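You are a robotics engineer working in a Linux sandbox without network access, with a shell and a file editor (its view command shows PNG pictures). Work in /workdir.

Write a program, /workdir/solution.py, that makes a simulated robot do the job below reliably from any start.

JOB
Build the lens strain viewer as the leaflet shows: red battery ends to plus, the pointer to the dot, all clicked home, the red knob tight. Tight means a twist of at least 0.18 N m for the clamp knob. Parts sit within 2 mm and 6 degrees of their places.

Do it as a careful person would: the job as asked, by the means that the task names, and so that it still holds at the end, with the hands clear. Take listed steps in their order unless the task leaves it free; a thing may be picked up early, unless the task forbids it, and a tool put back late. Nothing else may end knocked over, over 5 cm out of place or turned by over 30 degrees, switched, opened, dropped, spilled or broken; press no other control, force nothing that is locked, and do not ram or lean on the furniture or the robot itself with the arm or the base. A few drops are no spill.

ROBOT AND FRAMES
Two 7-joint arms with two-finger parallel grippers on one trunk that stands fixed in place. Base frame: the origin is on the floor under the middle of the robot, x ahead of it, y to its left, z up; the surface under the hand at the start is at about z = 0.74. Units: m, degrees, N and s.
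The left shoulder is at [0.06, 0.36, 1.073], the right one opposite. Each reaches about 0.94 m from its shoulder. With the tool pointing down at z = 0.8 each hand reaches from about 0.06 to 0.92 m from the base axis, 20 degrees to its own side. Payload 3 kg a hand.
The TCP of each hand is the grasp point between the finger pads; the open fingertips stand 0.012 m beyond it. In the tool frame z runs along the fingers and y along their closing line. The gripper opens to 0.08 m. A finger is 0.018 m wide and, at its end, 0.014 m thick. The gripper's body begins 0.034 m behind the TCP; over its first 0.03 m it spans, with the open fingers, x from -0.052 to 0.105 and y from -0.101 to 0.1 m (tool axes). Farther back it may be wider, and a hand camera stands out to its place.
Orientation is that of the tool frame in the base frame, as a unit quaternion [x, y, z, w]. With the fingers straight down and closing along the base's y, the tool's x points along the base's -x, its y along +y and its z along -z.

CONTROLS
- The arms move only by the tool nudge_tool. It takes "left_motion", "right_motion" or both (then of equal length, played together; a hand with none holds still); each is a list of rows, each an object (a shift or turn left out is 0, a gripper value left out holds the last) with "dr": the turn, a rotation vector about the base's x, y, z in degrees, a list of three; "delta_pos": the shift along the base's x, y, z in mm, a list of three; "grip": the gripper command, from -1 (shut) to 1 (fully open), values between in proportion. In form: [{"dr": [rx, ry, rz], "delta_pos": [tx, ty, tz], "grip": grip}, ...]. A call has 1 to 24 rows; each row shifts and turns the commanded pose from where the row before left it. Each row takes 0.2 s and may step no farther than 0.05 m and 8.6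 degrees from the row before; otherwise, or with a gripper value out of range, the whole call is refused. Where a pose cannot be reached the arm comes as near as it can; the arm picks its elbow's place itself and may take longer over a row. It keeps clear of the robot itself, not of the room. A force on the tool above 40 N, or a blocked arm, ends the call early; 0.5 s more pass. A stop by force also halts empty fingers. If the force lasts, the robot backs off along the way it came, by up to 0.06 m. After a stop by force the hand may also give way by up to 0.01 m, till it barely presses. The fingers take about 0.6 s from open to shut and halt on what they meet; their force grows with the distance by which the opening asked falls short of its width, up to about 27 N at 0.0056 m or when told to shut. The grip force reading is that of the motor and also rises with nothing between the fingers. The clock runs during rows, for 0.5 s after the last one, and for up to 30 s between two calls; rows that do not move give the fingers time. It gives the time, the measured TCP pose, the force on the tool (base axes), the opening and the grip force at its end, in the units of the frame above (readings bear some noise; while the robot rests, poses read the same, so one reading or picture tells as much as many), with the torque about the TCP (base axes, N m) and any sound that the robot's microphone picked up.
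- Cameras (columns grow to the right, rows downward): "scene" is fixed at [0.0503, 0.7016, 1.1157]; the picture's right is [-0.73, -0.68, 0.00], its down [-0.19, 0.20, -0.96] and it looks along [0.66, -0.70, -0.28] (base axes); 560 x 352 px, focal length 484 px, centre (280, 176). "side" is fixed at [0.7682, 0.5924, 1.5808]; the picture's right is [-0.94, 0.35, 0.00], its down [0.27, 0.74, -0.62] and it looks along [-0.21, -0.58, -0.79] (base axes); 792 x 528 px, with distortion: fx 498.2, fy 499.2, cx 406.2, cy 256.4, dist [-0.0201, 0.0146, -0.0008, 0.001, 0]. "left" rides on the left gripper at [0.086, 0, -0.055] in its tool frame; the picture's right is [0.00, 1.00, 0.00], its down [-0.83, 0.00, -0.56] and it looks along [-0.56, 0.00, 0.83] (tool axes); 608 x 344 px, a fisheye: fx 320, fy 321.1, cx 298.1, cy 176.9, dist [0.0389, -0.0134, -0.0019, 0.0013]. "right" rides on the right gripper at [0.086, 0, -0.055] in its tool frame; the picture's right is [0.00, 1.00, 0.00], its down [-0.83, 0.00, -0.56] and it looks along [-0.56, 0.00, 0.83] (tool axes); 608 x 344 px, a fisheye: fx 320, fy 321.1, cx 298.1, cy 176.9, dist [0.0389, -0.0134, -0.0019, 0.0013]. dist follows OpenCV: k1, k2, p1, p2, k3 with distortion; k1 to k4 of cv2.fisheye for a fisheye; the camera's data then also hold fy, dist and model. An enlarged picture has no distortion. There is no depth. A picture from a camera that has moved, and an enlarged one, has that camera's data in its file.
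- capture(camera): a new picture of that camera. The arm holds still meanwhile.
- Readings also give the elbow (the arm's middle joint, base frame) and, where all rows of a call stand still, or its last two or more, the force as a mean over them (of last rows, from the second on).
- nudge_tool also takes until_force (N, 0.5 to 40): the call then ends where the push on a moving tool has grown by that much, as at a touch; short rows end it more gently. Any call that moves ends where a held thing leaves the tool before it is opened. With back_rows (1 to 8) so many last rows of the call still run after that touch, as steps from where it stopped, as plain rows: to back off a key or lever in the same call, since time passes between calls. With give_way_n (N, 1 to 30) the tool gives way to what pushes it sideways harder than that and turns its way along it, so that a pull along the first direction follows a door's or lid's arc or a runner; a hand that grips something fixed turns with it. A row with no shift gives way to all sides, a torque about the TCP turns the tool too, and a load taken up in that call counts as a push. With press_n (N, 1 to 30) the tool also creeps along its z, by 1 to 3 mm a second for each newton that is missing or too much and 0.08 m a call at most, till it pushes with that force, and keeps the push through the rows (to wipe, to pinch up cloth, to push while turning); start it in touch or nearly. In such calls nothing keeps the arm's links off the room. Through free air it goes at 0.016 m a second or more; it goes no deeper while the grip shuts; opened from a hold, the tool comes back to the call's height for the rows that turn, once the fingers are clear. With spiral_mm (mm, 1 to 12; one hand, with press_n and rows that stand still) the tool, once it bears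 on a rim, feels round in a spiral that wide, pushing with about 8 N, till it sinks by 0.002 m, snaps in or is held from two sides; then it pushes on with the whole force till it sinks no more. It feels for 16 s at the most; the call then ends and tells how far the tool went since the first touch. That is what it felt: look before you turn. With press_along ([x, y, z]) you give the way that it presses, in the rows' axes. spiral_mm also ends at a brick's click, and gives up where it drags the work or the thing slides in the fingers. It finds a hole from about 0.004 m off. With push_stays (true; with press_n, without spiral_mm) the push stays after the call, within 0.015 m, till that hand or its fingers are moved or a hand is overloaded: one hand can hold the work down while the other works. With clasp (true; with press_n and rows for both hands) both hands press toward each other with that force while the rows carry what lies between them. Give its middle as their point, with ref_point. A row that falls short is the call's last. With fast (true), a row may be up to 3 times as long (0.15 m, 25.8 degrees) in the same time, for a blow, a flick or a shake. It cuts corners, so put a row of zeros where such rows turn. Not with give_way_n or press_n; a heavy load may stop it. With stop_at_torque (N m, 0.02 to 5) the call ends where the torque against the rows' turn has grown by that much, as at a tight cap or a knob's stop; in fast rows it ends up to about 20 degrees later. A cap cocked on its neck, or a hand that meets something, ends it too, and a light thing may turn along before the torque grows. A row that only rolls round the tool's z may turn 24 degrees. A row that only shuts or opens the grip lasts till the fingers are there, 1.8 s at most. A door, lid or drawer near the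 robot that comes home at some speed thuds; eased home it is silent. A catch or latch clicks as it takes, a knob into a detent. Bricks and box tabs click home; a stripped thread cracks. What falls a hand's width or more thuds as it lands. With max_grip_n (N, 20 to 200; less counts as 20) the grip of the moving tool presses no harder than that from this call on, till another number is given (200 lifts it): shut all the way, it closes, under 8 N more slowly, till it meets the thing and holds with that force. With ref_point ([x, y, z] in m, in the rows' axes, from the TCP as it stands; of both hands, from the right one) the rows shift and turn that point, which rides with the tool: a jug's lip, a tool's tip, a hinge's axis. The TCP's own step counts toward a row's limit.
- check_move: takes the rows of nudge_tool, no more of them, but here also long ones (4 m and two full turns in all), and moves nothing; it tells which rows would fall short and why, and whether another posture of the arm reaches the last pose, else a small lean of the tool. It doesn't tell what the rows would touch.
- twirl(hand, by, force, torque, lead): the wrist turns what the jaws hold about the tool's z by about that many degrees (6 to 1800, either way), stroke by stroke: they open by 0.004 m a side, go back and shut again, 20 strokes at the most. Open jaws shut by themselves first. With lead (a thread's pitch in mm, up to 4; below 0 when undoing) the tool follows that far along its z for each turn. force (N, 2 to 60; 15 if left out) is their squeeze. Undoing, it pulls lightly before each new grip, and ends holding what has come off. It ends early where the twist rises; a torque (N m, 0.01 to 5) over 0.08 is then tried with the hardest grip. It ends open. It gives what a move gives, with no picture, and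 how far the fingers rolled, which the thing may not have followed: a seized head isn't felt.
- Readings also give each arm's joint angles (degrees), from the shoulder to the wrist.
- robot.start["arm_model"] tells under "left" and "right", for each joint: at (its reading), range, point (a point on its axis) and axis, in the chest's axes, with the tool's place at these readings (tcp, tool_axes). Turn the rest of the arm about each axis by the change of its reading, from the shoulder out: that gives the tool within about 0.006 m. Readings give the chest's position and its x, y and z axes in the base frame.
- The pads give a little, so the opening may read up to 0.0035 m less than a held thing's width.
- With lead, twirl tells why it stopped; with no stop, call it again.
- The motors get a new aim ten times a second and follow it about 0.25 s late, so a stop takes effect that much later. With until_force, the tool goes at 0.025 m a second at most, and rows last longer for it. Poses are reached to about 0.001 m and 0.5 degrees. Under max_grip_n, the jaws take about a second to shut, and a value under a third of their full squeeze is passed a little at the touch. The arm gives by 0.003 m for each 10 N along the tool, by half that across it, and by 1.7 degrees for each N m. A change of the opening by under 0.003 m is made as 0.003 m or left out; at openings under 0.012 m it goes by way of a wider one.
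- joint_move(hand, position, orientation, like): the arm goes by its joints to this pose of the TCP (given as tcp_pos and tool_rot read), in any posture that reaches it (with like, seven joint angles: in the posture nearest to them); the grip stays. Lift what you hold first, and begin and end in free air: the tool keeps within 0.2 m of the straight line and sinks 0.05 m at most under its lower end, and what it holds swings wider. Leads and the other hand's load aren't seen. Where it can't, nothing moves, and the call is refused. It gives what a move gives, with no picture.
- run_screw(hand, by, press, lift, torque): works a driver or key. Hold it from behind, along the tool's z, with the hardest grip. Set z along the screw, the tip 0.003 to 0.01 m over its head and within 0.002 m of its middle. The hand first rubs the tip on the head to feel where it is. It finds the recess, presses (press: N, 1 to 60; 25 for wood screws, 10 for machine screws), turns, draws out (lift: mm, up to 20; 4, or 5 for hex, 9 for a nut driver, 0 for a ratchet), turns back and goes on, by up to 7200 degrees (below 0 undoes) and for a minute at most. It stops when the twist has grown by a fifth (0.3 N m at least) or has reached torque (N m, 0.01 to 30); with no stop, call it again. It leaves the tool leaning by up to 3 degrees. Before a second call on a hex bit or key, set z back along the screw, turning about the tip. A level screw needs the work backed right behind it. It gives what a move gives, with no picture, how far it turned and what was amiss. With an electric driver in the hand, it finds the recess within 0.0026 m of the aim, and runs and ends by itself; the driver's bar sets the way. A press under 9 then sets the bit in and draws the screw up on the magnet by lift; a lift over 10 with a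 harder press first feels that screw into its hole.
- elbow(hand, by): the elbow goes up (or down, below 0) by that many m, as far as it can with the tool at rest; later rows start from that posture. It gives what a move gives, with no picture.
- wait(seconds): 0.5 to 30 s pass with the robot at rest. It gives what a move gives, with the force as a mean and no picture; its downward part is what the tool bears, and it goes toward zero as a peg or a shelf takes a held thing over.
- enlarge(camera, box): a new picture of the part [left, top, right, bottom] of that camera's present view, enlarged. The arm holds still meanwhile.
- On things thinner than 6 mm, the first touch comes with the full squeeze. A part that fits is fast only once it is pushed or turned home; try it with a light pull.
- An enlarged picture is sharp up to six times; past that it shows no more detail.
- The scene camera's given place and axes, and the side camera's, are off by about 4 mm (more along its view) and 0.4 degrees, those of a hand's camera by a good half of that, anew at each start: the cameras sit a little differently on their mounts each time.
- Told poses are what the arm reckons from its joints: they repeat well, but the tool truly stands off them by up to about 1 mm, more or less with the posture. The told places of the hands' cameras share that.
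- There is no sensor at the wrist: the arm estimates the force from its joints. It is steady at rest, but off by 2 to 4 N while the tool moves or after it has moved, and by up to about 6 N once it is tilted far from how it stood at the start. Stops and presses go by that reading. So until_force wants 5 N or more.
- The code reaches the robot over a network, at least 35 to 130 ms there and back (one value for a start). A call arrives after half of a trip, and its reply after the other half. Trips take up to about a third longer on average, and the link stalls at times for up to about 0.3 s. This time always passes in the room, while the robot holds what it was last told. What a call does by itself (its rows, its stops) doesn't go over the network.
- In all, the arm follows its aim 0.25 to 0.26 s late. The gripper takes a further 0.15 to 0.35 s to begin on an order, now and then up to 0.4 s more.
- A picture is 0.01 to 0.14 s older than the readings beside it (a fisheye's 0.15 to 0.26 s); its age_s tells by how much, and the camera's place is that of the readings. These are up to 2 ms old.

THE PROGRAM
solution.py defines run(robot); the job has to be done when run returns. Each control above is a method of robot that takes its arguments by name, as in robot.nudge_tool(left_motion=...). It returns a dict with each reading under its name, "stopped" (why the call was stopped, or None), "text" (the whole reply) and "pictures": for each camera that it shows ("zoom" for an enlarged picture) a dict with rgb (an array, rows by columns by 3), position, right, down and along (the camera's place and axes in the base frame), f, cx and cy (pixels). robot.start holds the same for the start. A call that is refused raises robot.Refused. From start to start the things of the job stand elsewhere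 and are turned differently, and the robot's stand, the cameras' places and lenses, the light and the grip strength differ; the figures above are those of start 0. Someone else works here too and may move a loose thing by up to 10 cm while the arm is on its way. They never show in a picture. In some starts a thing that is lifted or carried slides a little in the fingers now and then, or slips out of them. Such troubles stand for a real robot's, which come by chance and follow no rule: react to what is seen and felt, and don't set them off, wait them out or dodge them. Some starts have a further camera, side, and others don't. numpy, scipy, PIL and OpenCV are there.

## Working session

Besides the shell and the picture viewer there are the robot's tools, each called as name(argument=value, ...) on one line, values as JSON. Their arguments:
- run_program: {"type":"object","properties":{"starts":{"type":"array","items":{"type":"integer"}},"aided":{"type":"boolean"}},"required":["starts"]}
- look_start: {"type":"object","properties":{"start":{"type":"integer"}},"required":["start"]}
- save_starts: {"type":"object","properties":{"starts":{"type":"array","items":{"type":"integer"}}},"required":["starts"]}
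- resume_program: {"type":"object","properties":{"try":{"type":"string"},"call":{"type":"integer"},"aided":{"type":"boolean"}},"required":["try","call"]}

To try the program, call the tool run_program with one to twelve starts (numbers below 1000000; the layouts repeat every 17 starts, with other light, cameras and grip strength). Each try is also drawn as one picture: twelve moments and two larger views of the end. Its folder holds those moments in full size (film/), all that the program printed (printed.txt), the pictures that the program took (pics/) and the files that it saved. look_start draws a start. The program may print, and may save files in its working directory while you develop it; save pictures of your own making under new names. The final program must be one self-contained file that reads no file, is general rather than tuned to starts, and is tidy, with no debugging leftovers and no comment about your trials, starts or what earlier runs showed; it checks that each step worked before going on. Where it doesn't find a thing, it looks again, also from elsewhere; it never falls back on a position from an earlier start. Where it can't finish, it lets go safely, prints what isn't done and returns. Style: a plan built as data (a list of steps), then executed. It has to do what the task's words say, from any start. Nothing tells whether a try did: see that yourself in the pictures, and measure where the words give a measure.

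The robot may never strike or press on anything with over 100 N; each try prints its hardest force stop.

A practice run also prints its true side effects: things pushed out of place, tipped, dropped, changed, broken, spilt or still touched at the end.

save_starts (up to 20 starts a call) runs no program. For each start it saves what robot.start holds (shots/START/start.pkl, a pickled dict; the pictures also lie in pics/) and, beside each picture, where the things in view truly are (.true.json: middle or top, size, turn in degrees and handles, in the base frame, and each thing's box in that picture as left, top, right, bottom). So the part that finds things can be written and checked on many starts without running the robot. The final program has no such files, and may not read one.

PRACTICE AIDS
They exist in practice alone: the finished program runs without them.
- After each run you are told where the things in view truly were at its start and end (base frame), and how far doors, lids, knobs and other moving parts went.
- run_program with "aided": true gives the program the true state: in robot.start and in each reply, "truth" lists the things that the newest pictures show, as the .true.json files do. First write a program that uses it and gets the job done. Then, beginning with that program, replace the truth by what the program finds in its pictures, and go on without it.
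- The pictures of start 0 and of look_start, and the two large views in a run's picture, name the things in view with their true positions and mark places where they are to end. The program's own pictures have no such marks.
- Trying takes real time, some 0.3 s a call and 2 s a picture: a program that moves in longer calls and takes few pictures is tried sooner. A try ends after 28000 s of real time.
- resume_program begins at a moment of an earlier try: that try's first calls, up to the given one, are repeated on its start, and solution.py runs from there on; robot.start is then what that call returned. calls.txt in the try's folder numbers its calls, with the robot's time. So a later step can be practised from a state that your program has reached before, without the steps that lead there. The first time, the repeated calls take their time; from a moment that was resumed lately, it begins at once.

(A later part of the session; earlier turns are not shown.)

```bash
cd /workdir && cat src/d_vision.py src/h_room.py src/c_hand.py
```

```text
# ---------------------------------------------------------------- pictures

class View:
    """An enlarged picture, which has no distortion, with the pose of its camera."""

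    def __init__(self, picture):
        u, _, vt = np.linalg.svd(np.c_[picture["right"], picture["down"], picture["along"]])
        self.T = pose(np.array(picture["position"]) * 1000, u @ vt)
        self.rgb = np.asarray(picture["rgb"])
        self.f, self.centre = picture["f"], np.array([picture["cx"], picture["cy"]]) - 0.5
        self.blurred, self.maps = {}, None
        self.tool, self.hand, self.cast = None, [], None

    @property
    def eye(self):
        return self.T[:3, 3]

    def project(self, points):
        p = (np.asarray(points, float) - self.eye) @ self.T[:3, :3]
        return self.centre + self.f * p[..., :2] / np.maximum(p[..., 2:], 1.0)

    def rays(self, pixels):
        p = (np.asarray(pixels, float) - self.centre) / self.f
        return unit(np.concatenate([p, np.ones_like(p[..., :1])], -1) @ self.T[:3, :3].T)

    def on_level(self, pixels, z):
        ray = self.rays(pixels)
        return self.eye + ray * (z - self.eye[2]) / np.minimum(ray[..., 2:], -0.05)

    def scale(self, points):
        """Pixels per mm at these points."""
        return self.f / np.maximum((np.asarray(points, float) - self.eye) @ self.T[:3, 2], 1.0)

    def holds(self, pixels, margin=3):
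        return ((pixels > margin) & (pixels < np.array(self.rgb.shape[1::-1]) - 1 - margin)).all(-1)

    def sample(self, pixels, blur=1.0):
        """Log colours at a two-dimensional array of pixels."""
        level = max(0, int(round(2 * np.log2(blur / 0.7))))
        if level not in self.blurred:
            smooth = cv2.GaussianBlur(self.rgb.astype(np.float32), (0, 0), 0.7 * 2 ** (level / 2))
            self.blurred[level] = np.log(smooth + 25)
        pixels = pixels.astype(np.float32)
        return cv2.remap(self.blurred[level], pixels[..., 0], pixels[..., 1], cv2.INTER_LINEAR,
                         borderMode=cv2.BORDER_REPLICATE)

    def colours(self):
        if self.maps is None:
            self.maps = colour_maps(self.rgb, self.cast)
            hidden = cv2.dilate(self.cover(self.hand), np.ones((21, 21), np.uint8))
            self.maps["seen"] = 1 - hidden.astype(np.float32)
        return self.maps

    def cover(self, bodies, colours=None):
        """The pixels on which the bodies, or their pieces of these colours, fall."""
        mask = np.zeros(self.rgb.shape[:2], np.uint8)
        for shape, T in bodies:
            for colour, piece in shape.pieces:
                points = apply(T, piece)
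                points = points[(points - self.eye) @ self.T[:3, 2] > 10]
                if len(points) and (colours is None or colour in colours):
                    cv2.fillConvexPoly(mask, cv2.convexHull(self.project(points).round().astype(np.int32)), 1)
        return mask

    def read(self, picture, points):
        """A map's values where a two-dimensional array of points falls; 0 outside the picture."""
        pixels = self.project(points).astype(np.float32)
        return cv2.remap(picture, pixels[..., 0], pixels[..., 1], cv2.INTER_LINEAR)


def ramp(value, none, full):
    return np.clip((value - none) / (full - none), 0, 1)


def tints(rgb):
    """Red over green, blue over green and brightness, as logarithms."""
    r, g, b = cv2.split(np.log(cv2.GaussianBlur(rgb.astype(np.float32), (0, 0), 1) + 4))
    return r - g, b - g, (r + g + b) / 3


def table_tint(rgb):
    """How a camera renders the green table, from a picture that shows much of it."""
    tint = np.stack(tints(rgb)[:2], -1).reshape(-1, 2)
    tint = tint[(tint[:, 0] < 0.07) & (tint[:, 1] < 0.02) & (tint.sum(1) < -0.08)]
    for reach in (0.15, 0.06, 0.03):
        tint = tint[np.linalg.norm(tint - np.median(tint, 0), axis=1) < reach]
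    return np.median(tint, 0)


def colour_maps(rgb, cast):
    """For each colour of the job, how well each pixel agrees with it, from 0 to 1."""
    red, blue, light = tints(rgb)
    red, blue = red - cast[0], blue - cast[1]
    glare = ramp(light, 5.35, 5.45)
    table = ramp(np.hypot(red - 0.01, blue + 0.01), 0.11, 0.06) * (1 - glare)
    wood = ramp(red - blue, 0.26, 0.36) * ramp(np.abs(red + 0.7 * blue - 0.13), 0.2, 0.12) * ramp(blue, -0.65, -0.5)
    sums = [cv2.GaussianBlur(cv2.resize(m, None, fx=0.125, fy=0.125, interpolation=cv2.INTER_AREA), (0, 0), 9)
            for m in (table * light + wood * (light - 0.25), table + wood)]
    ground = (sums[0] + 0.05 * (sums[0].sum() + 5) / (sums[1].sum() + 1)) / (sums[1] + 0.05)
    light = light - cv2.resize(ground, light.shape[::-1])
    grey = ramp(red, -0.12, -0.04) * ramp(blue, 0.36, 0.26) * ramp(red + blue, 0, 0.08)
    grey = (1 - table) * ramp(red - blue, 0.36, 0.26) * np.maximum(grey, glare)
    black = ramp(light + 0.3 * table, -0.35, -0.65) * ramp(np.hypot(red - 0.2, blue + 0.05), 0.42, 0.32)
    pale = np.maximum(ramp(light - 2.5 * (blue - red + 0.1), -0.15, 0.1), glare)
    return {"table": table * (1 - black), "wood": wood * ramp(light, -0.5, -0.2), "grey": grey,
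            "white": grey * pale, "dark": np.maximum(black, grey * (1 - pale)),
            "blue": ramp(blue, 0.25, 0.4) * ramp(blue - red, 0.2, 0.4),
            "red": ramp(red, 0.5, 0.7) * ramp(red + blue, 0.1, 0.35),
            "yellow": ramp(red + blue, -0.12, -0.25) * ramp(red, -0.02, 0.08) * ramp(blue, -0.25, -0.35),
            "green": ramp(red + blue, -0.15, -0.3) * ramp(red, 0.08, -0.02) * ramp(blue - 0.15 * red, -0.1, -0.18),
            "teal": ramp(red, -0.1, -0.25) * ramp(blue - 0.15 * red, -0.18, -0.1) * ramp(blue + 0.2 * red, 0.3, 0.2)}


def visible_edges(view, shape, T, others=()):
    """The points and directions, in the shape's frame, of the edges that the view should show."""
    points, ways = shape.edges(apply(inverse(T), view.eye))
    world = apply(T, points)
    keep = view.holds(view.project(world))
    keep[keep] = in_sight(world[keep], view.eye, [(shape, T), *others])
    if view.hand:
        keep[keep] = in_sight(world[keep], view.eye, view.hand, 0.5)
    return points[keep], ways[keep]


def match_edges(view, T, points, ways, width):
    """Seeks each edge point within `width` mm across its edge.

    Gives the pixels found, the unit directions across the edges and a weight for each, 0 where none shows.
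    """
    if len(points) == 0:
        return np.zeros((0, 2)), np.zeros((0, 2)), np.zeros(0)
    world = apply(T, points)
    pixels, scale = view.project(world), view.scale(world)
    along = unit(view.project(apply(T, points + 0.1 * ways)) - pixels)
    across = along[:, ::-1] * (1, -1)
    pitch = max(0.5, width * np.median(scale) / 10)
    count = int(np.ceil(max(width * np.median(scale), 1.5) / pitch)) + 2
    offsets = np.arange(-count, count + 1) * pitch
    line = pixels[:, None] + offsets[:, None] * across[:, None]
    spread = np.maximum(0.3 * scale, 1)[:, None, None] * along[:, None]
    colours = sum(view.sample(line + k * spread, 0.7 * pitch) for k in (-1, 0, 1)) / 3
    slope = np.linalg.norm(colours[:, 2:] - colours[:, :-2], axis=2) / (2 * pitch) * max(1.5, pitch)
    before, middle, after = slope[:, :-2], slope[:, 1:-1], slope[:, 2:]
    peaks = np.where((middle >= before) & (middle > after), middle, 0)
    best = (np.sqrt(peaks) * np.exp(-0.5 * (offsets[2:-2] / offsets[-3]) ** 2)).argmax(1)
    a, b, c, strength = (m[np.arange(len(best)), best] for m in (before, middle, after, peaks))
    offset = offsets[2:-2][best] + pitch * np.clip(0.5 * (a - c) / np.minimum(a - 2 * b + c, -1e-6), -0.5, 0.5)
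    return pixels + offset[:, None] * across, across, np.clip((strength - 0.02) / 0.06, 0, 1)


Match = namedtuple("Match", "T share surplus")  # the share of the expected edges found; their length less the missing


def fit(shape, start, views, widths=(3, 1.5, 0.8, 0.4), leeway=(20, 20, 20, 30, 30, 30), axes=None, others=(),
        riding=None):
    """Moves a shape from `start` onto its edges in the views.

    `leeway` tells how far the pose may be off, along and about `axes` (else the base's). With `riding`,
    one pose for each view, the shape's pose is meant relative to these.
    """
    axes = np.eye(3) if axes is None else axes[:3, :3]
    riding = riding or [np.eye(4)] * len(views)
    stiffness = 1 / np.array(leeway, float) ** 2
    state, share = np.zeros(6), 0.0

    def placed(v):
        return pose(start[:3, 3] + axes @ v[:3], twist(np.r_[0, 0, 0, axes @ v[3:]])[:3, :3] @ start[:3, :3])

    grain = np.median([1 / view.scale(apply(base @ start, shape.middle)) for view, base in zip(views, riding)])
    for width in np.maximum(widths, 2.5 * grain):
        T = placed(state)
        edges = [visible_edges(view, shape, base @ T, others) for view, base in zip(views, riding)]
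        if sum(len(points) for points, _ in edges) < 12:
            return Match(T, 0.0, 0.0)
        for _ in range(2):
            T = placed(state)
            found = [match_edges(view, base @ T, *e, width) for view, base, e in zip(views, riding, edges)]
            weight = np.concatenate([f[2] for f in found])

            def misses(v):
                parts = []
                for view, base, (points, _), (pixels, across, _) in zip(views, riding, edges, found):
                    world = apply(base @ placed(v), points)
                    parts.append(((view.project(world) - pixels) * across).sum(1) / view.scale(world))
                return np.concatenate(parts)

            miss = misses(state)
            slopes = np.stack([(misses(state + 0.01 * e) - miss) / 0.01 for e in np.eye(6)], 1)
            step = np.zeros(6)
            for spread in (0.6, 0.4, 0.25, 0.25):
                w = weight / (1 + ((miss + slopes @ step) / (spread * width)) ** 2) ** 2 / max(width, 0.7) ** 2
                step = -np.linalg.solve(slopes.T @ (slopes * w[:, None]) + np.diag(stiffness),
                                        slopes.T @ (w * miss) + stiffness * state)
            state = state + step
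            share = np.mean(np.minimum(2 * weight, 1) * (np.abs(miss + slopes @ step) < max(0.45, 0.35 * width)))
    return Match(placed(state), share, (2 * share - 1) * len(miss) * shape.step)



def fit_about(shape, start, views, reach, enough, *settings, **more):
    """Fits a shape whose parallel edges invite a false match: from starts all round, till the share is enough."""
    matches = []
    for x, y in sorted(product((0, -reach, reach), repeat=2), key=np.linalg.norm):
        matches.append(fit(shape, shift(x, y) @ start, views, *settings, **more))
        if matches[-1].share > enough:
            break
    return max(matches, key=lambda match: match.share)


# ---------------------------------------------------------------- the room and the ways through it

class Room:
    """What is known to stand on the table, as (shape, pose) by name, the table's outline and the parts built in.

    `tried` holds the tool poses at which the part in work has been gripped so far.
    """

    def __init__(self):
        self.things, self.area, self.built, self.tried = {}, None, [], []

    def bodies(self, *but):
        return [body for name, body in self.things.items() if name not in but]

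    def place(self, name):
        return self.things[name][1]

    def middle(self, name):
        return apply(self.place(name), self.things[name][0].middle)

    def riders(self):
        """The built parts as bodies in the housing's frame."""
        return [(self.things[name][0], inverse(self.place("housing")) @ self.place(name)) for name in self.built]

    def put_housing(self, T):
        self.things.update({name: (shape, T @ at) for name, (shape, at) in zip(self.built, self.riders())})
        self.things["housing"] = (HOUSING, T)

    def correct(self, name, T):
        if name == "housing":
            self.put_housing(T)
        else:
            self.things[name] = (self.things[name][0], T)

    def space(self, points, *but, limit=22):
        """How far each point is from anything. Whatever lies to the sides of the table counts as a wall."""
        space = np.minimum(clearance(points, self.bodies(*but), limit), points[:, 2] - TABLE_HEIGHT)
        if self.area is None:
            return space
        return np.minimum(space, np.minimum(points[:, 1] - self.area[:, 1].min(), self.area[:, 1].max() - points[:, 1]))

    def hand_space(self, tool, gap, *but):
        """The least space round the fingers, or round the palm, which is to keep 3 mm farther off."""
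        space = self.space(apply(tool, finger_points(gap)), *but).min()
        return space if space < 0 else min(space, self.space(apply(tool, PALM.points), *but).min() - 3)

    def open_above(self, tool, gap, *but):
        """Whether the hand can sink from high up to just over a pose."""
        return all(self.hand_space(shift(z=up) @ tool, gap, *but) > 1 for up in (20, 38, 58, 80, 105, 135))

    def load_space(self, arm, tool):
        return self.space(apply(tool @ arm.load.T, arm.load.shape.points)).min() if arm.load else np.inf

    def arm_space(self, arm, joints):
        centres, radii = arm.chain.links(joints)
        return (self.space(centres, limit=90) - radii).min()

    def posture(self, arm, tool):
        """The joint angles with which the arm reaches the pose and keeps clear, or None."""
        joints = arm.chain.solve(tool)
        return joints if joints is not None and self.arm_space(arm, joints) > 5 else None

    def route(self, arm, goal):
        """The lowest clear way to the goal: the pose to rise to, the pose to sink from, and the postures for them.

        Both poses are above any loose part, so that one which is not on record is not struck. If need be, they also
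        lie inward, away from a wall.
        """
        def space(tool):
            return min(self.hand_space(tool, arm.gap), self.load_space(arm, tool))

        points = np.r_[finger_points(arm.gap), PALM.points]
        if arm.load:
            points = np.r_[points, apply(arm.load.T, arm.load.shape.points)]
        ups = [max(0, TABLE_HEIGHT + 52 - apply(T, points)[:, 2].min()) for T in (arm.aim, goal)]
        for inward, rise in product((0, 40), (0, 15, 30, 50, 75, 105, 140, 180, 230, 290)):
            height = min(arm.aim[2, 3], goal[2, 3]) + rise
            first, last = (shift(0, -inward * np.sign(T[1, 3]), max(up, height - T[2, 3])) @ T
                           for up, T in zip(ups, (arm.aim, goal)))
            ends = arm.chain.solve(first, -3, arm.joints), arm.chain.solve(last, 2)
            if ends[0] is None or ends[1] is None:
                continue
            count = int(max(np.abs(ends[1] - ends[0]).max() / 8, apart(first, last)[0] / 20)) + 2
            legs = [(last, goal), (first, arm.aim)] if inward else [(last, goal)]
            if all(space(arm.chain.forward(joints)[0]) > 12 and self.arm_space(arm, joints) > 0
                   for joints in np.linspace(*ends, count)) \
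                    and all(space(blend(high, low, share)) > min(0.5, space(low) - 0.5)
                            for high, low in legs for share in (0.25, 0.5, 0.75, 0.9)):
                return first, last, ends
        raise Trouble(f"the {arm.side} arm has no clear way")

    def vantages(self, arm, point, distance, count, *but, pitches=(0, -14, 16)):
        """Tool poses, with little travel between them, from which the camera sees a point from different sides."""
        around = point + grid((-8, 8), (-8, 8), [4])
        options = []
        for pitch in pitches:
            for yaw in range(0, 360, 20):
                tool = looking_at(point, distance, yaw, pitch)
                eye = apply(tool, LENS[:3, 3])
                joints = self.posture(arm, tool) if self.hand_space(tool, 80) > 13 else None
                if joints is not None and arm.chain.slack(joints) > 10:
                    shown = in_sight(around, eye, self.bodies(*but)).mean()
                    options.append((tool, joints, eye - point, 100 * shown - (pitch - pitches[0]) ** 2 / 45))
        chosen, joints = [], arm.joints
        while options and len(chosen) < count:
            scores = [worth - np.abs(other - joints).max() / 8 + min([55] + [angle(way, c[2]) for c in chosen])
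                      for _, other, way, worth in options]
            chosen.append(options.pop(int(np.argmax(scores))))
            joints = chosen[-1][1]
        return [option[0] for option in chosen]


# ---------------------------------------------------------------- the hand, in its tool frame

LENS = frame((86, 0, -55), (-0.5624, 0, 0.8269), Y)
FINGER = Shape([block(9, 7.25, -6, 12, shift(y=7.25), round_by=1),
                block(10, 4, -11, 11, shift(0, 16, -14) @ turn(X, 30)),
                block(11, 7.5, -35, -22, shift(y=18.5))])
PALM = Shape([block(20, 104, -158, -34, round_by=5),
              block(13, 18, -82, -43, shift(-40)),
              block(13, 15, -25, 1, LENS @ turn(Z, 90)),
              block(32, 6, -6, 6, shift(52, 0, -82) @ turn(Y, -22)),
              Solid([(0, -290), (46, -290), (46, -105), (0, -105)])], step=4)


def fingers(tool, gap):
    return [(FINGER, tool @ turn(Z, a) @ shift(y=gap / 2)) for a in (0, 180)]


def finger_points(gap):
    one = FINGER.points + gap / 2 * Y
    return np.r_[one, one * (1, -1, 1)]


def upright(place, yaw=0.0, pitch=0.0):
    """A tool pose with the fingers down; a pitch above 0 raises the camera's side."""
    return shift(*place) @ turn(Z, yaw) @ turn(Y, 180 + pitch)


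def looking_at(point, distance, yaw, pitch):
    """The tool pose that puts a point on the camera's axis."""
    return upright(point - apply(upright((0, 0, 0), yaw, pitch) @ LENS, (0, 0, distance)), yaw, pitch)
```

```bash
cd /workdir && cat src/g_arm.py src/b_models.py; cat dev/hooks.py dev/lib.py dev/mk.sh dev/sm.py
```

```text
# ---------------------------------------------------------------- an arm

class Trouble(Exception):
    """A move or a step did not go as planned."""


class Lost(Trouble):
    """A trouble against which another attempt won't help."""


STILL = {"delta_pos": [0, 0, 0]}
Load = namedtuple("Load", "name shape T width")  # a held part, its pose in the tool frame, its width between the fingers


class Chain:
    """The joints of one arm. Its postures keep the elbow near its highest."""
    READINESS = np.array([1, 1, 0.05, 1, 0.5, 1, 1])

    def __init__(self, model, chest):
        self.at = np.array(model["at"])
        self.low, self.high = np.array(model["range"]).T
        self.low[3] = 22
        self.points = apply(chest, np.array(model["point"]) * 1000)
        self.axes = unit(model["axis"]) @ chest[:3, :3].T
        x, _, z = model["tool_axes"]
        self.tool = chest @ frame(np.array(model["tcp"]) * 1000, z, np.array(x))

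    def forward(self, joints):
        """The tool's pose, and a point on the axis and the axis of each joint."""
        turns = Rotation.from_rotvec(self.axes * np.radians(joints - self.at)[:, None]).as_matrix()
        T, points, axes = np.eye(4), np.empty((7, 3)), np.empty((7, 3))
        for k, (p, R) in enumerate(zip(self.points, turns)):
            points[k], axes[k] = T[:3, :3] @ p + T[:3, 3], T[:3, :3] @ self.axes[k]
            T = T @ pose(p - R @ p, R)
        return T @ self.tool, points, axes

    def guess(self, goal):
        joints = np.array([0, 20, 0, 105, 0, 60, 0.0])
        joints[0] = heading(goal[:3, 3] - self.points[0]) * np.sign(self.axes[0, 2])
        joints[6] = wrap(heading(goal[:3, 1]) - heading(self.forward(joints)[0][:3, 1])) * np.sign(self.axes[6, 2])
        return joints

    def solve(self, goal, slack=6, near=None):
        """The joint angles for a tool pose, or None where a joint would have less than that slack."""
        joints = self.guess(goal) if near is None else np.array(near)
        for _ in range(40):
            T, points, axes = self.forward(joints)
            miss = np.r_[(goal[:3, 3] - T[:3, 3]) / 300, cv2.Rodrigues(goal[:3, :3] @ T[:3, :3].T)[0].ravel()]
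            if np.abs(miss).max() < 0.003:
                middle = (self.low + self.high) / 2
                joints = wrap(joints - middle) + middle
                return joints if self.slack(joints) > slack else None
            J = np.c_[np.cross(axes, T[:3, 3] - points) / 300, axes].T
            step = np.degrees(self.READINESS * (np.linalg.solve(J * self.READINESS @ J.T + 1e-3 * np.eye(6), miss) @ J))
            joints += step * min(1, 20 / np.abs(step).max())
        return None

    def slack(self, joints):
        return np.minimum(joints - self.low, self.high - joints).min()

    def links(self, joints):
        """Centres and radii of balls that cover the elbow, the forearm and the wrist."""
        tool, points, axes = self.forward(joints)
        elbow = [points[3] + 65 * axes[3], points[3] - 65 * axes[3]]
        forearm = np.linspace(points[3], points[4], 6)
        wrist = [points[5] + 70 * axes[5], points[5] - 55 * axes[5], apply(tool, (0, 0, -210))]
        return np.r_[elbow, forearm, wrist], np.r_[np.full(8, 68), 58, 58, 58]


class Arm:
    """One arm with its gripper and camera.

    `aim` follows the pose that the arm was last told to hold, `mount` is how far the camera sits off its told place,
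    and `idle` is the force that the arm read before its last touch.
    """

    def __init__(self, link, side):
        self.link, self.side = link, side
        self.out = 1 if side == "left" else -1
        start = link.robot.start
        chest = pose(np.array(start["chest position"]) * 1000, np.array(start["chest axes"]).T)
        self.chain = Chain(start["arm_model"][side], chest)
        self.lens = start["pictures"][side]
        self.mount, self.cast = np.eye(4), None
        self.aim, self.idle = self.tool, np.zeros(3)
        self.load = None

    def reading(self, name):
        return np.array(self.link.reading[f"{self.side}_{name}"], float)

    @property
    def tool(self):
        return pose(self.reading("tcp_pos") * 1000, Rotation.from_quat(self.reading("tool_rot")).as_matrix())

    @property
    def joints(self):
        return self.reading("joint angles")

    @property
    def gap(self):
        return float(self.reading("finger_gap")) * 1000

    @property
    def holds(self):
        return self.load is not None and self.gap > self.load.width / 2

    def nudge(self, rows, **options):
        """Plays rows; gives the reason of an early end, or None."""
        for first in range(0, len(rows), 24):
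            self.link.call("nudge_tool", **{f"{self.side}_motion": rows[first:first + 24]}, **options)
            if self.link.reading["stopped"]:
                self.aim = self.tool
                return self.link.reading["stopped"]
        return None

    def rows_through(self, poses, step):
        rows, here = [], self.aim
        for goal in poses:
            move = np.r_[goal[:3, 3] - here[:3, 3], untwist(goal @ inverse(here))[3:]]
            count = int(np.ceil(max(np.linalg.norm(move[:3]) / step, np.linalg.norm(move[3:]) / 8, 1e-6)))
            rows += [{"delta_pos": list(move[:3] / count), "dr": list(move[3:] / count)}] * count
            here = goal
        return rows

    def follow(self, poses, step=40, **options):
        """Moves through the poses; gives the reason of an early end, or None."""
        rows = self.rows_through(poses, step)
        self.aim = poses[-1]
        return self.nudge(rows, **options)

    def move(self, poses, step=40, **options):
        """Moves through free air and makes sure of the arrival."""
        for _ in range(3):
            stop = self.follow(poses, step, **options)
            if stop:
                raise Trouble(f"the {self.side} arm was stopped: {stop}")
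            distance, turned = apart(self.tool, poses[-1])
            if distance < 2.5 and turned < 1.5:
                return
            self.aim, poses = self.tool, poses[-1:]
            if distance > 25 or turned > 8:
                break
        raise Trouble(f"the {self.side} arm fell short of its pose")

    def swing(self, joints, goal):
        """Goes by the joints to a pose in free air, in the given posture."""
        self.link.call("joint_move", hand=self.side, position=list(goal[:3, 3] / 1000), like=list(joints),
                       orientation=list(Rotation.from_matrix(goal[:3, :3]).as_quat()))
        self.aim = goal
        if self.link.reading["stopped"] or apart(self.tool, goal)[0] > 10:
            self.aim = self.tool
            raise Trouble(f"the {self.side} arm was stopped: {self.link.reading['stopped']}")

    def slide(self, by, step=10, **options):
        return self.follow([shift(*by) @ self.aim], step, **options)

    def trim(self, goal, within=0.3, free=None, tries=5):
        """Works off what the arm misses of a pose close by, but for a miss along `free`."""
        for attempt in range(tries):
            miss = goal[:3, 3] - self.tool[:3, 3]
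            spin = untwist(goal @ inverse(self.tool))[3:]
            across = miss if free is None else miss - free * (miss @ free)
            if np.linalg.norm(across) < within and np.linalg.norm(miss) < 1.2 and np.linalg.norm(spin) < 0.5:
                return
            gain = 1.0 if attempt == 0 and np.linalg.norm(miss) > 1.5 else 0.7
            axes = twist(np.r_[0, 0, 0, gain * spin])[:3, :3] @ self.aim[:3, :3]
            self.follow([pose(self.aim[:3, 3] + gain * miss, axes)], 5)

    def rest(self, rows=2):
        self.nudge([STILL] * rows)

    def feel(self, by, force=7, step=2):
        """Slides till the push grows by that force; tells whether it did."""
        self.idle = self.reading("force")
        stop = self.slide(by, step, until_force=force)
        if self.load and not self.holds:
            raise Trouble(f"the {self.load.name} slipped out of the fingers")
        return stop is not None

    def press(self, enough):
        """Pushes down ever harder, till that is enough or the push is 31 N; tells whether it was enough.

        Under load the arm gives outward about its shoulder, which would jam the part, so it is steered against that.
        """
        if enough():
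            return True
        self.rest(2)
        start = self.tool[:3, 3]
        out = (start - self.chain.points[0]) * (1, 1, 0)
        way = -Z - out * (self.chain.points[0, 2] - start[2]) / (out @ out)
        for _ in range(16):
            force = self.reading("force")
            if enough() or np.linalg.norm(force) > 31:
                break
            aside = 0.7 * (start - self.tool[:3, 3] + 0.25 * (force - self.idle)) * (1, 1, 0)
            rows = self.rows_through([shift(*2 * way + aside) @ self.aim], 1.2)
            self.aim = shift(*2 * way + aside) @ self.aim
            self.nudge(rows + [STILL] * 2)
        self.follow([pose(self.tool[:3, 3], self.aim[:3, :3])], 3)
        return enough()

    def open_to(self, gap):
        self.nudge([{"grip": float(np.clip(gap / 40 - 1, -1, 1))}])

    def look(self, point, radius):
        """An enlarged picture of what lies within the radius of a point."""
        lens = self.lens
        p = apply(inverse(self.tool @ LENS @ self.mount), point)
        off = np.arctan2(np.hypot(p[0], p[1]), p[2])
        bent = off * (1 + sum(k * off ** (2 * i + 2) for i, k in enumerate(lens["dist"])))
        middle = np.array([lens["cx"], lens["cy"]]) + lens["f"] * bent * unit(p[:2])
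        size = np.array(lens["rgb"].shape[1::-1], float)
        middle = np.clip(middle, 12, size - 12)
        half = np.minimum(max(45, lens["f"] * np.arctan(radius / np.linalg.norm(p))), np.minimum(middle, size - middle))
        box = [float(v) for v in np.r_[middle - half, middle + half].round(2)]
        picture = self.link.robot.enlarge(camera=self.side, box=box)["pictures"]["zoom"]
        view = View(picture)
        view.tool = pose(self.tool[:3, 3], (view.T @ inverse(LENS))[:3, :3])
        view.T = view.tool @ LENS @ self.mount
        if self.cast is None:
            self.cast = table_tint(view.rgb)
        view.hand, view.cast = fingers(view.tool, self.gap), self.cast
        return view


class Link:
    """The robot, its newest readings and the number of clicks that it has heard."""

    def __init__(self, robot):
        self.robot, self.reading, self.clicks = robot, robot.start, 0

    def call(self, name, **arguments):
        try:
            self.reading = getattr(self.robot, name)(**arguments)
        except self.robot.Refused as refusal:
            raise Trouble(f"{name} was refused: {refusal}") from None
        self.clicks += any(word in str(self.reading.get("heard")) for word in ("snap", "click"))
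        return self.reading



# ---------------------------------------------------------------- what stands on the table

TABLE_HEIGHT = 740.0


def housing_shape():
    """The housing, with its origin in the middle of the top face."""
    body = Solid([(0, -38), (7, -38), (8.4, -34.7), (8.4, -1.3), (7.1, 0), (0, 0)], (60.6, 81.6), colour="white")
    socket = Solid([(0, 0), (19.1, 0), (19.1, 6.7), (18.1, 7.7), (0, 7.7)], at=shift(31), lines=(1,), colour="dark")
    shaft = block(2.25, 3, 0, 8.8, shift(33, -66), outline=False)
    clips = [block(10.3, half, -23, top, shift(-37, y), outline=False, colour="dark")
             for y, half, top in ((0, 3, -5), (-47.5, 3, -9), (-9.5, 3, -9), (9.5, 3, -9), (47.5, 3, -9))]
    marks = [mark(disc(2), 14, -66, 0), mark(bar(6.15, 6.15), 31, 68, -1.3), mark(bar(24.9, 54.2), -37, 0, -1.3)]
    for x, z in ((-3, 0), (-19.5, -22.9), (-54.5, -22.9)):
        marks += [mark(cross(4.5, 0.8), x, y, z) for y in (-45.15, 12.2)]
        marks += [mark(bar(0.8, 3.5), x, y, z) for y in (45.15, -12.2)]
    cuts = [block(25.2, 54.5, -23, 20, shift(-37)), block(6.4, 6.4, -20, 20, shift(31, 68))]
    return Shape([body, socket, shaft, *clips], cuts, marks, step=2.5)


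def board_shape(fixtures):
    """A parts board, with its origin in the middle of the top face."""
    return Shape([block(125, 125, -12, 0)] + [block(dx, dy, 0, top, shift(x, y)) for x, y, dx, dy, top in fixtures], step=4)


HOUSING = housing_shape()
CRADLES = [(-92.2 + x, y, dx, 2.9, top) for y in (-13.8, 24.1, 61.2, 99.1)
           for x, dx, top in ((-9.2, 1.8, 12.6), (0, 9, 4.4), (9.2, 1.8, 12.6))]
LEFT_BOARD = board_shape([(70, -80, 16, 16, 18), (76, 4.5, 26.5, 4, 7), (76, 89.2, 16, 4, 7), *CRADLES])
RIGHT_BOARD = board_shape([(-85, 85, 10, 14, 8), (74.7, 82.5, 2.4, 2.4, 8)])
LEAFLET = Shape([block(3, 214, -3, 300, shift(2) @ turn(Y, 27), colour="print"),
                 block(60, 205, 0, 130, shift(134), colour="print")], step=8)


# ---------------------------------------------------------------- the parts, with z up as they sit when built in

def lathe(colour, *profile, **more):
    return Solid(profile, colour=colour, **more)


BATTERY = Shape([lathe("blue", (0, -25), (6.5, -25), (7, -24.5), (7, 10.5), (0, 10.5), lines=(3,)),
                 lathe("red", (0, 10.5), (7, 10.5), (7, 23.3), (6.5, 23.8), (0, 23.8)),
                 lathe(None, (0, 23.8), (2.3, 23.8), (2.3, 25), (0, 25), outline=False)], step=1)
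COVER = Shape([block(59, 28, 3.3, 6.3, round_by=3, colour="dark"),
               Solid([(0, 0), (0.3, 0), (1.8, 1.5), (1.8, 3.3), (0, 3.3)], (52.7, 23.1), colour="dark"),
               block(17.3, 4.1, 6.3, 17.3, round_by=1.5, colour="dark")], step=2)
DIMMER = Shape([lathe("dark", (0, 0), (11.2, 0), (12, 0.8), (12, 15), (11, 16), (0, 16))], step=1)
LAMP = Shape([lathe("green", (0, 0), (12.5, 0), (13, 0.5), (13, 11.9), (11.7, 13.2), (0, 13.2)),
              lathe("yellow", (0, 13.2), (7, 13.2), (6.2, 14.5), (0, 14.5), lines=(1,))], step=1)
PINS = Shape([lathe(None, (0, -7.8), (0.6, -7.8), (1.4, -6.3), (1.4, 0), (0, 0), at=shift(y=y)) for y in (-6, 6)], step=0.6)
CUP = Shape([lathe("white", (0, 24), (19.7, 24), (19.7, 1.2), (20.9, 0), (23, 0), (23, 26.6), (21.6, 28), (0, 28))], step=1.3)
TEAL = Shape([lathe("teal", (0, 7.5), (18, 7.5), (19, 9), (23.6, 9), (23.6, 1), (24.6, 0), (27.5, 0), (27.5, 12.5),
                    (18.8, 12.5), (18.8, 10.8), (0, 10.8), lines=(2, 9))], step=1.5)
COLUMN = Shape([block(6, 6, 0, 15.7, colour="white"), block(8, 8, 15.7, 90.6, colour="white"),
                block(12, 12, 90.6, 96.2, colour="white"), block(5, 5, 96.2, 119, colour="white"),
                lathe(None, (0, 119), (2.85, 119), (2.85, 134), (1.9, 135), (0, 135))], step=1.5)
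ARM = Shape([lathe("dark", (21.5, 5), (21.5, 0), (27.8, 0), (27.8, 10.2), (21.5, 10.2), (21.5, 5), at=shift(68)),
             block(13.5, 12.6, 0, 23.6, round_by=4.7, colour="dark"),
             block(18, 12.5, 0, 10.2, shift(26), colour="dark")],
            [block(5.3, 5.3, -5, 30)], [mark(bar(5.3, 5.3), 0, 0, 23.6)], step=2)
CLAMP = Shape([lathe("red", (3.3, 5), (3.3, 0), (8.8, 0), (8.8, 5.1), (14, 5.1), (14, 15.2), (3.3, 15.2), (3.3, 5),
                     lines=(1, 6))], step=1)
YELLOW = Shape([lathe("yellow", (0, 2.8), (17.9, 2.8), (17.9, 0), (19.5, 0), (21.1, 1.6), (21.1, 8), (26, 8), (26, 19),
                      (19, 19), (17.9, 17.9), (17.9, 6), (0, 6))], step=1.5)
EYEPIECE = Shape([lathe("dark", (0, 11), (13.9, 11), (13.9, 0), (16.3, 0), (17.4, 1.1), (17.4, 7), (21, 7), (21, 18.6),
                        (24, 28), (21, 28), (17, 18.8), (14, 18.8), (14, 16), (0, 16), lines=(1, 12))], step=1.3)

# ---- dev hooks (not in the final program)
import pickle, os, time, sys
np.set_printoptions(precision=1,suppress=True,linewidth=220)
DEV=dict(calls=0,looks=0,tag='',b=None,start=None,resume=None,t0=time.time())
NM={'battery':'battery','cover':'battery cover','dimmer knob':'dimmer knob','lamp':'lamp module','diffuser cup':'diffuser cup','teal ring':'teal filter ring','column':'square column','filter arm':'filter arm','clamp knob':'clamp knob','yellow ring':'yellow filter ring','eyepiece':'eyepiece'}
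_LOGF=open('log.txt','w')
def LOG(*a): print('[%d %.0f]'%(DEV['calls'],DEV['b'].link.reading['clock'] if DEV['b'] else 0),*a,file=_LOGF,flush=True)
_print=print
def print(*a,**k):
    _print(*a,**k)
    if 'file' not in k: LOG('##',*a)
def vs_truth(name,T):
    kind=kind_of(name); c=apply(T,kind.shape.middle-[0,0,3.9*(kind.shape is LAMP)]); L=[t for t in DEV['b'].link.reading.get('truth') or [] if t['name']==NM[kind.name]]
    s='at %s tilt %.0f yaw %.0f'%(c.round(),angle(T[:3,2],Z),heading(T[:3,0]))
    if not L: return s
    t=min(L,key=lambda t:np.linalg.norm(np.array(t['centre'])*1000-c)); return s+' | err %s true tilt %s yaw %.0f'%((c-np.array(t['centre'])*1000).round(1),t['tilt'],t['yaw'])
_look=Arm.look
def _logged_look(self,point,radius):
    v=_look(self,point,radius); DEV['calls']+=1; b=DEV['b']
    e=dict(tag=DEV['tag']+':'+sys._getframe(1).f_code.co_name,side=self.side,T=v.T,tool=v.tool,gap=self.gap,f=v.f,centre=v.centre,mount=self.mount,point=np.array(point),radius=radius,call=DEV['calls'],cast=v.cast,
           clock=self.link.reading['clock'],truth=self.link.reading.get('truth'),joints=self.joints,load=self.load and (self.load.name,self.load.T),things={n:T for n,(s,T) in b.room.things.items()},area=b.room.area)
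    with open('log.pkl','ab') as f: pickle.dump(e,f)
    v.index=DEV['looks']; DEV['looks']+=1
    return v
Arm.look=_logged_look
_call=Link.call
def _logged_call(self,name,**k):
    try: r=_call(self,name,**k)
    finally: DEV['calls']+=1
    odd=[l for l in r['text'].split('\n') if 'leant' in l or l.startswith('heard') or (l.startswith('stopped') and 'as much as was asked' not in l)]
    if odd or name=='twirl' or 'spiral_mm' in k: LOG('    !',name,[l for l in r['text'].split('\n') if not l.startswith(('left','right','chest','clock','truth','stops so'))],*([np.array(r[k['hand']+'_tcp_pos'])*1000,r[k['hand']+'_moment']] if name=='twirl' else []))
    return r
Link.call=_logged_call
_fit=fit
def fit(shape,start,views,*a,**k):
    m=_fit(shape,start,views,*a,**k); f=sys._getframe(1); who=f.f_code.co_name
    if who=='<genexpr>': who=f.f_back.f_code.co_name
    if who in('pick','sight_support','sits','fit_housing') or (who=='fitted' and f.f_back.f_code.co_name=='sight_load' and start is f.f_back.f_locals['load'].T):
        LOG('    fit',who,'#'+','.join(str(v.index) for v in views),'%.2f'%m.share,np.r_[apply(m.T,shape.middle)-apply(start,shape.middle),untwist(m.T@inverse(start))[3:]])
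    return m
_fit_about=fit_about
def fit_about(shape,start,views,*a,**k):
    m=_fit_about(shape,start,views,*a,**k); who=sys._getframe(1).f_code.co_name
    if who in('sight_support','fit_housing'): LOG('    fit',who,'#'+','.join(str(v.index) for v in views),'%.2f'%m.share,np.r_[apply(m.T,shape.middle)-apply(start,shape.middle),untwist(m.T@inverse(start))[3:]])
    return m
def wrapm(cls,name,after=None,before=None):
    f=getattr(cls,name)
    def g(self,*a,**k):
        if before: before(self,*a,**k)
        t=time.process_time(); r=f(self,*a,**k)
        if after: after(self,r,time.process_time()-t,*a,**k)
        return r
    setattr(cls,name,g)
def _init(self,r,t,robot):
    DEV['b']=self
    if DEV['resume']:
        st=DEV['resume']; SHP={'housing':HOUSING,'left board':LEFT_BOARD,'right board':RIGHT_BOARD,'leaflet':LEAFLET}
        self.room.things={n:(SHP.get(n) or kind_of(n).shape,T) for n,T in st['things'].items()}; self.room.area=st['area']; self.room.built=list(st['built']); DEV['calls']=st['calls']
        for a in self.arms:
            a.mount,a.cast,a.aim=st['arms'][a.side]; self.calibrated.add(a)
            if a.side in st['parked']: self.parked.add(a)
def _pre_init(self,robot):
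    if DEV['resume']:
        for k in('arm_model','pictures'): robot.start[k]=DEV['resume']['start'][k]
    DEV['start']=dict(robot.start)
wrapm(Builder,'__init__',_init,_pre_init)
def _save(self,step):
    DEV['tag']=step.part; LOG('=====',step.part,'real %.0f'%(time.time()-DEV['t0']))
    pickle.dump(dict(things={n:T for n,(s,T) in self.room.things.items()},area=self.room.area,built=self.room.built,calls=DEV['calls'],parked=[a.side for a in self.parked],
        arms={a.side:(a.mount,a.cast,a.aim) for a in self.arms},start=DEV['start']),open('state_%s.pkl'%step.part.replace(' ','_'),'wb'))
wrapm(Builder,'fetch',before=_save)
wrapm(Scout,'calibrate',lambda s,r,t,arm,v:LOG('  calibrate',arm.side,r,untwist(arm.mount),untwist(s.room.place('housing'))))
wrapm(Scout,'spot',lambda s,r,t,name,v,h:LOG('  spot',name,h,'#%d..'%v[0].index,'%.0fs'%t,vs_truth(name,s.room.place(name)) if name in s.room.things else 'MISSING'))
wrapm(Scout,'inspect',lambda s,r,t,name:LOG('  inspect',name,r and '#'+','.join(str(v.index) for v in r),'%.0fs'%t,vs_truth(name,s.room.place(name)) if r else 'MISSING'))
wrapm(Builder,'choose',lambda s,r,t,step,m:LOG('  choose',type(r[0]).__name__,r[0].arm.side,'%.0fs price %.0f play %.0f tilt %.0f>%.0f'%(t,r[1].price,r[1].opening-r[1].width,angle((s.room.place(r[0].name)@r[1].grip)[:3,2],-Z),angle((r[1].goal@r[1].grip)[:3,2],-Z)),'goal',r[1].goal[:3,3].round(),'tilt %.0f'%angle(r[1].goal[:3,2],Z)))
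wrapm(Builder,'pick',lambda s,r,t,e,h,v:LOG('  picked gap %.1f/%.1f'%(e.arm.gap,h.width)))
wrapm(Builder,'lower',lambda s,r,t,arm,step,goal,feeling:LOG('  lower',r,'height %.1f'%s.height(arm,goal),'off',((arm.tool@arm.load.T)[:2,3]-goal[:2,3]),arm.reading('force')))
_press=Arm.press
def _logged_press(self,enough):
    F=[]; z=self.tool[:3,3]
    def e(): F.append(self.reading('force')); return enough()
    r=_press(self,e); F=np.array(F); LOG('  push',r,'steps %d'%(len(F)-2),'moved',self.tool[:3,3]-z,'max',F[np.abs(F).argmax(0),range(3)]); return r
Arm.press=_logged_press
wrapm(Builder,'confirm',lambda s,r,t,arm,step,goal:LOG('  confirmed',vs_truth(step.part,s.room.place(step.part))))
def resume(path):
    """dev/r.py calls this; then resume_program at the call number that the state holds"""
    DEV['resume']=st=pickle.load(open(path,'rb')); PLAN[:]=[s for s in PLAN if s.part not in st['built']]
import glob,pickle,sys
sys.path.insert(0,'/workdir/dev')
from mont import mont
from tools import ortho
for _f in sorted(glob.glob('/workdir/src/[a-y]_*.py')):
    exec(compile(open(_f).read(),_f,'exec'))
np.set_printoptions(precision=2,suppress=True,linewidth=200)
def overlay(view,items,zoom=1,others=(),gain=1.3):
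    im=(255*(view.rgb[:,:,::-1]/255.)**(1/gain)).astype(np.uint8)
    im=cv2.resize(im,None,fx=zoom,fy=zoom,interpolation=cv2.INTER_CUBIC)
    for shape,T in items:
        p,w=visible_edges(view,shape,T,others)
        for u in (view.project(apply(T,p))+0.5)*zoom-0.5: cv2.circle(im,tuple(np.round(u*16).astype(int)),12,(255,0,255),-1,cv2.LINE_AA,4)
    return im
def rect(view,T,ur,vr,res,grid=10,gain=1.3):
    pic=dict(rgb=view.rgb,position=view.eye/1000,right=view.T[:3,0],down=view.T[:3,1],along=view.T[:3,2],f=view.f,cx=view.centre[0]+.5,cy=view.centre[1]+.5)
    return ortho(pic,T[:3,3]/1000,T[:3,0],T[:3,1],np.array(ur)/1000,np.array(vr)/1000,res/1000,grid/1000,gain)
def load(run):
    run=glob.glob('/workdir/runs/%s*'%run)[0] if not run.startswith('/') else run
    E=[]
    with open(run+'/log.pkl','rb') as f:
        while True:
            try: E.append(pickle.load(f))
            except EOFError: break
    pics=sorted(glob.glob(run+'/pics/*_zoom.png'),key=lambda p:int(p.split('/')[-1].split('_')[0]))[-len(E):]
    V=[]
    for i,(e,p) in enumerate(zip(E,pics)):
        v=View.__new__(View); v.__dict__.update(e); v.rgb=np.ascontiguousarray(cv2.imread(p)[:,:,::-1]); v.blurred={}; v.maps=None; v.hand=fingers(v.tool,v.gap); v.file=p; v.index=i
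        V.append(v)
    for v in V:
        if getattr(v,'cast',None) is None: v.cast=table_tint([u for u in V if u.side==v.side][0].rgb)
    return V

import json
def truths(s):
    """all things of layout s (start positions), name -> list of dicts"""
    out={}
    def add(t):
        L=out.setdefault(t['name'],[])
        if all(np.linalg.norm(np.subtract(t['centre'],u['centre']))>0.005 for u in L): L.append(t)
    for f in glob.glob(f'/workdir/shots/{s%17}/pics/*.true.json'):
        j=json.load(open(f))
        for t in (j if isinstance(j,list) else j['things']): add(t)
    return out
def tpose(t,shape):
    """pose from a truth entry, for upright things"""
    c=np.array(t['centre'])*1000; n=t['name']
    if shape is BATTERY: return frame(c,turn(Z,t['yaw'])[:3,0],Z)
    if shape is HOUSING: return shift(c[0],c[1],778)
    if 'board' in n: return shift(c[0],c[1],752)@turn(Z,t['yaw']+90)
    if 'leaflet' in n: return shift(c[0],c[1],740)@turn(Z,t['yaw']+90)@shift(-96.5)
    return shift(*c)@turn(Z,t['yaw'])@shift(*-shape.middle)@shift(z=3.9*(shape is LAMP))
SH={'battery':BATTERY,'battery cover':COVER,'dimmer knob':DIMMER,'lamp module':LAMP,'diffuser cup':CUP,'teal filter ring':TEAL,'square column':COLUMN,'filter arm':ARM,'clamp knob':CLAMP,'yellow filter ring':YELLOW,'eyepiece':EYEPIECE,
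'viewer housing':HOUSING,'left strain viewer parts board':LEFT_BOARD,'right strain viewer parts board':RIGHT_BOARD,'strain viewer leaflet':LEAFLET}
def edgepic(v,shape,T,others=(),size=500,width=.5):
    im=(255*(v.rgb[:,:,::-1]/255.)**(1/1.4)).astype(np.uint8); p,w=visible_edges(v,shape,T,others); px,ac,wt=match_edges(v,T,p,w,max(width,.8)); u=v.project(apply(T,p))
    miss=((u-px)*ac).sum(1)/v.scale(apply(T,p))
    for a,m,k in zip(u,miss,wt): cv2.circle(im,tuple(np.round(a*16).astype(int)),24,(255,0,0) if k<.3 else (0,255,0) if abs(m)<.25 else (0,0,255),-1,cv2.LINE_AA,4)
    return cv2.resize(im,(size,size),interpolation=cv2.INTER_AREA)
def sheet(ims,cols,name='a'):
    ims=ims+[ims[0]*0]*(-len(ims)%cols); cv2.imwrite('/workdir/pics/%s.png'%name,np.vstack([np.hstack(ims[i:i+cols]) for i in range(0,len(ims),cols)]))
SHP={'housing':HOUSING,'left board':LEFT_BOARD,'right board':RIGHT_BOARD,'leaflet':LEAFLET}
def offline(run,part,things=None):
    """a Builder without a robot, from a saved state"""
    st=pickle.load(open(glob.glob('/workdir/runs/%s*/state_%s.pkl'%(run,part.replace(' ','_')))[0],'rb'))
    class R: start=st['start']
    b=Builder(R); b.room.things={n:(SHP.get(n) or kind_of(n).shape,T) for n,T in (things or st['things']).items()}; b.room.area=st['area']; b.room.built=list(st['built'])
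    return b
STEP={s.part:s for s in PLAN}
def put(b,v,load=None):
    """puts the offline builder's arm where it was at a view"""
    arm=b.arms[v.side=='right']; r=b.link.reading=dict(b.link.reading); arm.aim=v.tool
    r[v.side+'_joint angles']=v.joints; r[v.side+'_finger_gap']=v.gap/1000; r[v.side+'_tcp_pos']=v.tool[:3,3]/1000; r[v.side+'_tool_rot']=Rotation.from_matrix(v.tool[:3,:3]).as_quat()
    return arm
#!/bin/bash
cd /workdir; cat src/[a-y]_*.py dev/hooks.py "$@" > solution.py
"""compact summary of run logs: python dev/sm.py 030 031 ..."""
import sys,glob,re
for r in sys.argv[1:]:
  for d in sorted(glob.glob('/workdir/runs/%s*'%r)):
    L=open(d+'/log.txt').read().split('\n'); out=[]; part=''; built=0; real=''
    for l in L:
        m=re.match(r'\[(\d+) (\d+)\]\s+(.*)',l)
        if not m: continue
        c,t,s=m.groups(); keep=None
        if s.startswith('====='): part=s[6:].split(' real')[0]; real=s.split('real')[1]
        elif s.startswith('##'):
            if 'built in' in s and 'does not' not in s: built+=1
            else: keep=s
        elif 'MISSING' in s or 'False' in s: keep=s.split(' [')[0] if s.startswith(('push','calib')) else re.sub(r'\] \[.*',']',s)
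        elif s.startswith('choose'):
            if 'Moving' in s or 'Freeing' in s or float(re.search(r'price (\S+)',s).group(1))>55: keep=s
        elif s.startswith('!'):
            if 'leant' in s or ('stopped' in s and 'as was asked' not in s and 'torque asked' not in s and 'it sank' not in s) or ('heard' in s and 'heard: snap' not in s): keep=s[:200]
        elif s.startswith('fit'):
            w=s.split(); v=[float(x) for x in re.search(r'\[(.*)\]',s).group(1).split()]
            if float(w[3])<0.62 or max(map(abs,v[:3]))>2.2 or max(map(abs,v[3:]))>4: keep=s
        elif s.startswith(('inspect','spot','confirmed')) and 'err' in s:
            v=[float(x) for x in re.search(r'err \[(.*?)\]',s).group(1).split()]; a,b=re.findall(r'tilt (\d+)',s)
            if max(map(abs,v))>(3.5 if s.startswith('spot') else 2) or (abs(int(a)-int(b))>8 and 'batt' not in s+part): keep=s
        if keep: out.append('  %s %s| %s'%(c,part[:7],re.sub(r'\s+',' ',keep)))
    print(d.split('/')[-1],'built',built,'real',real); print('\n'.join(out[:40]))
    p=open(d+'/printed.txt').read()
    if 'Traceback' in p: print(p[-700:])
```

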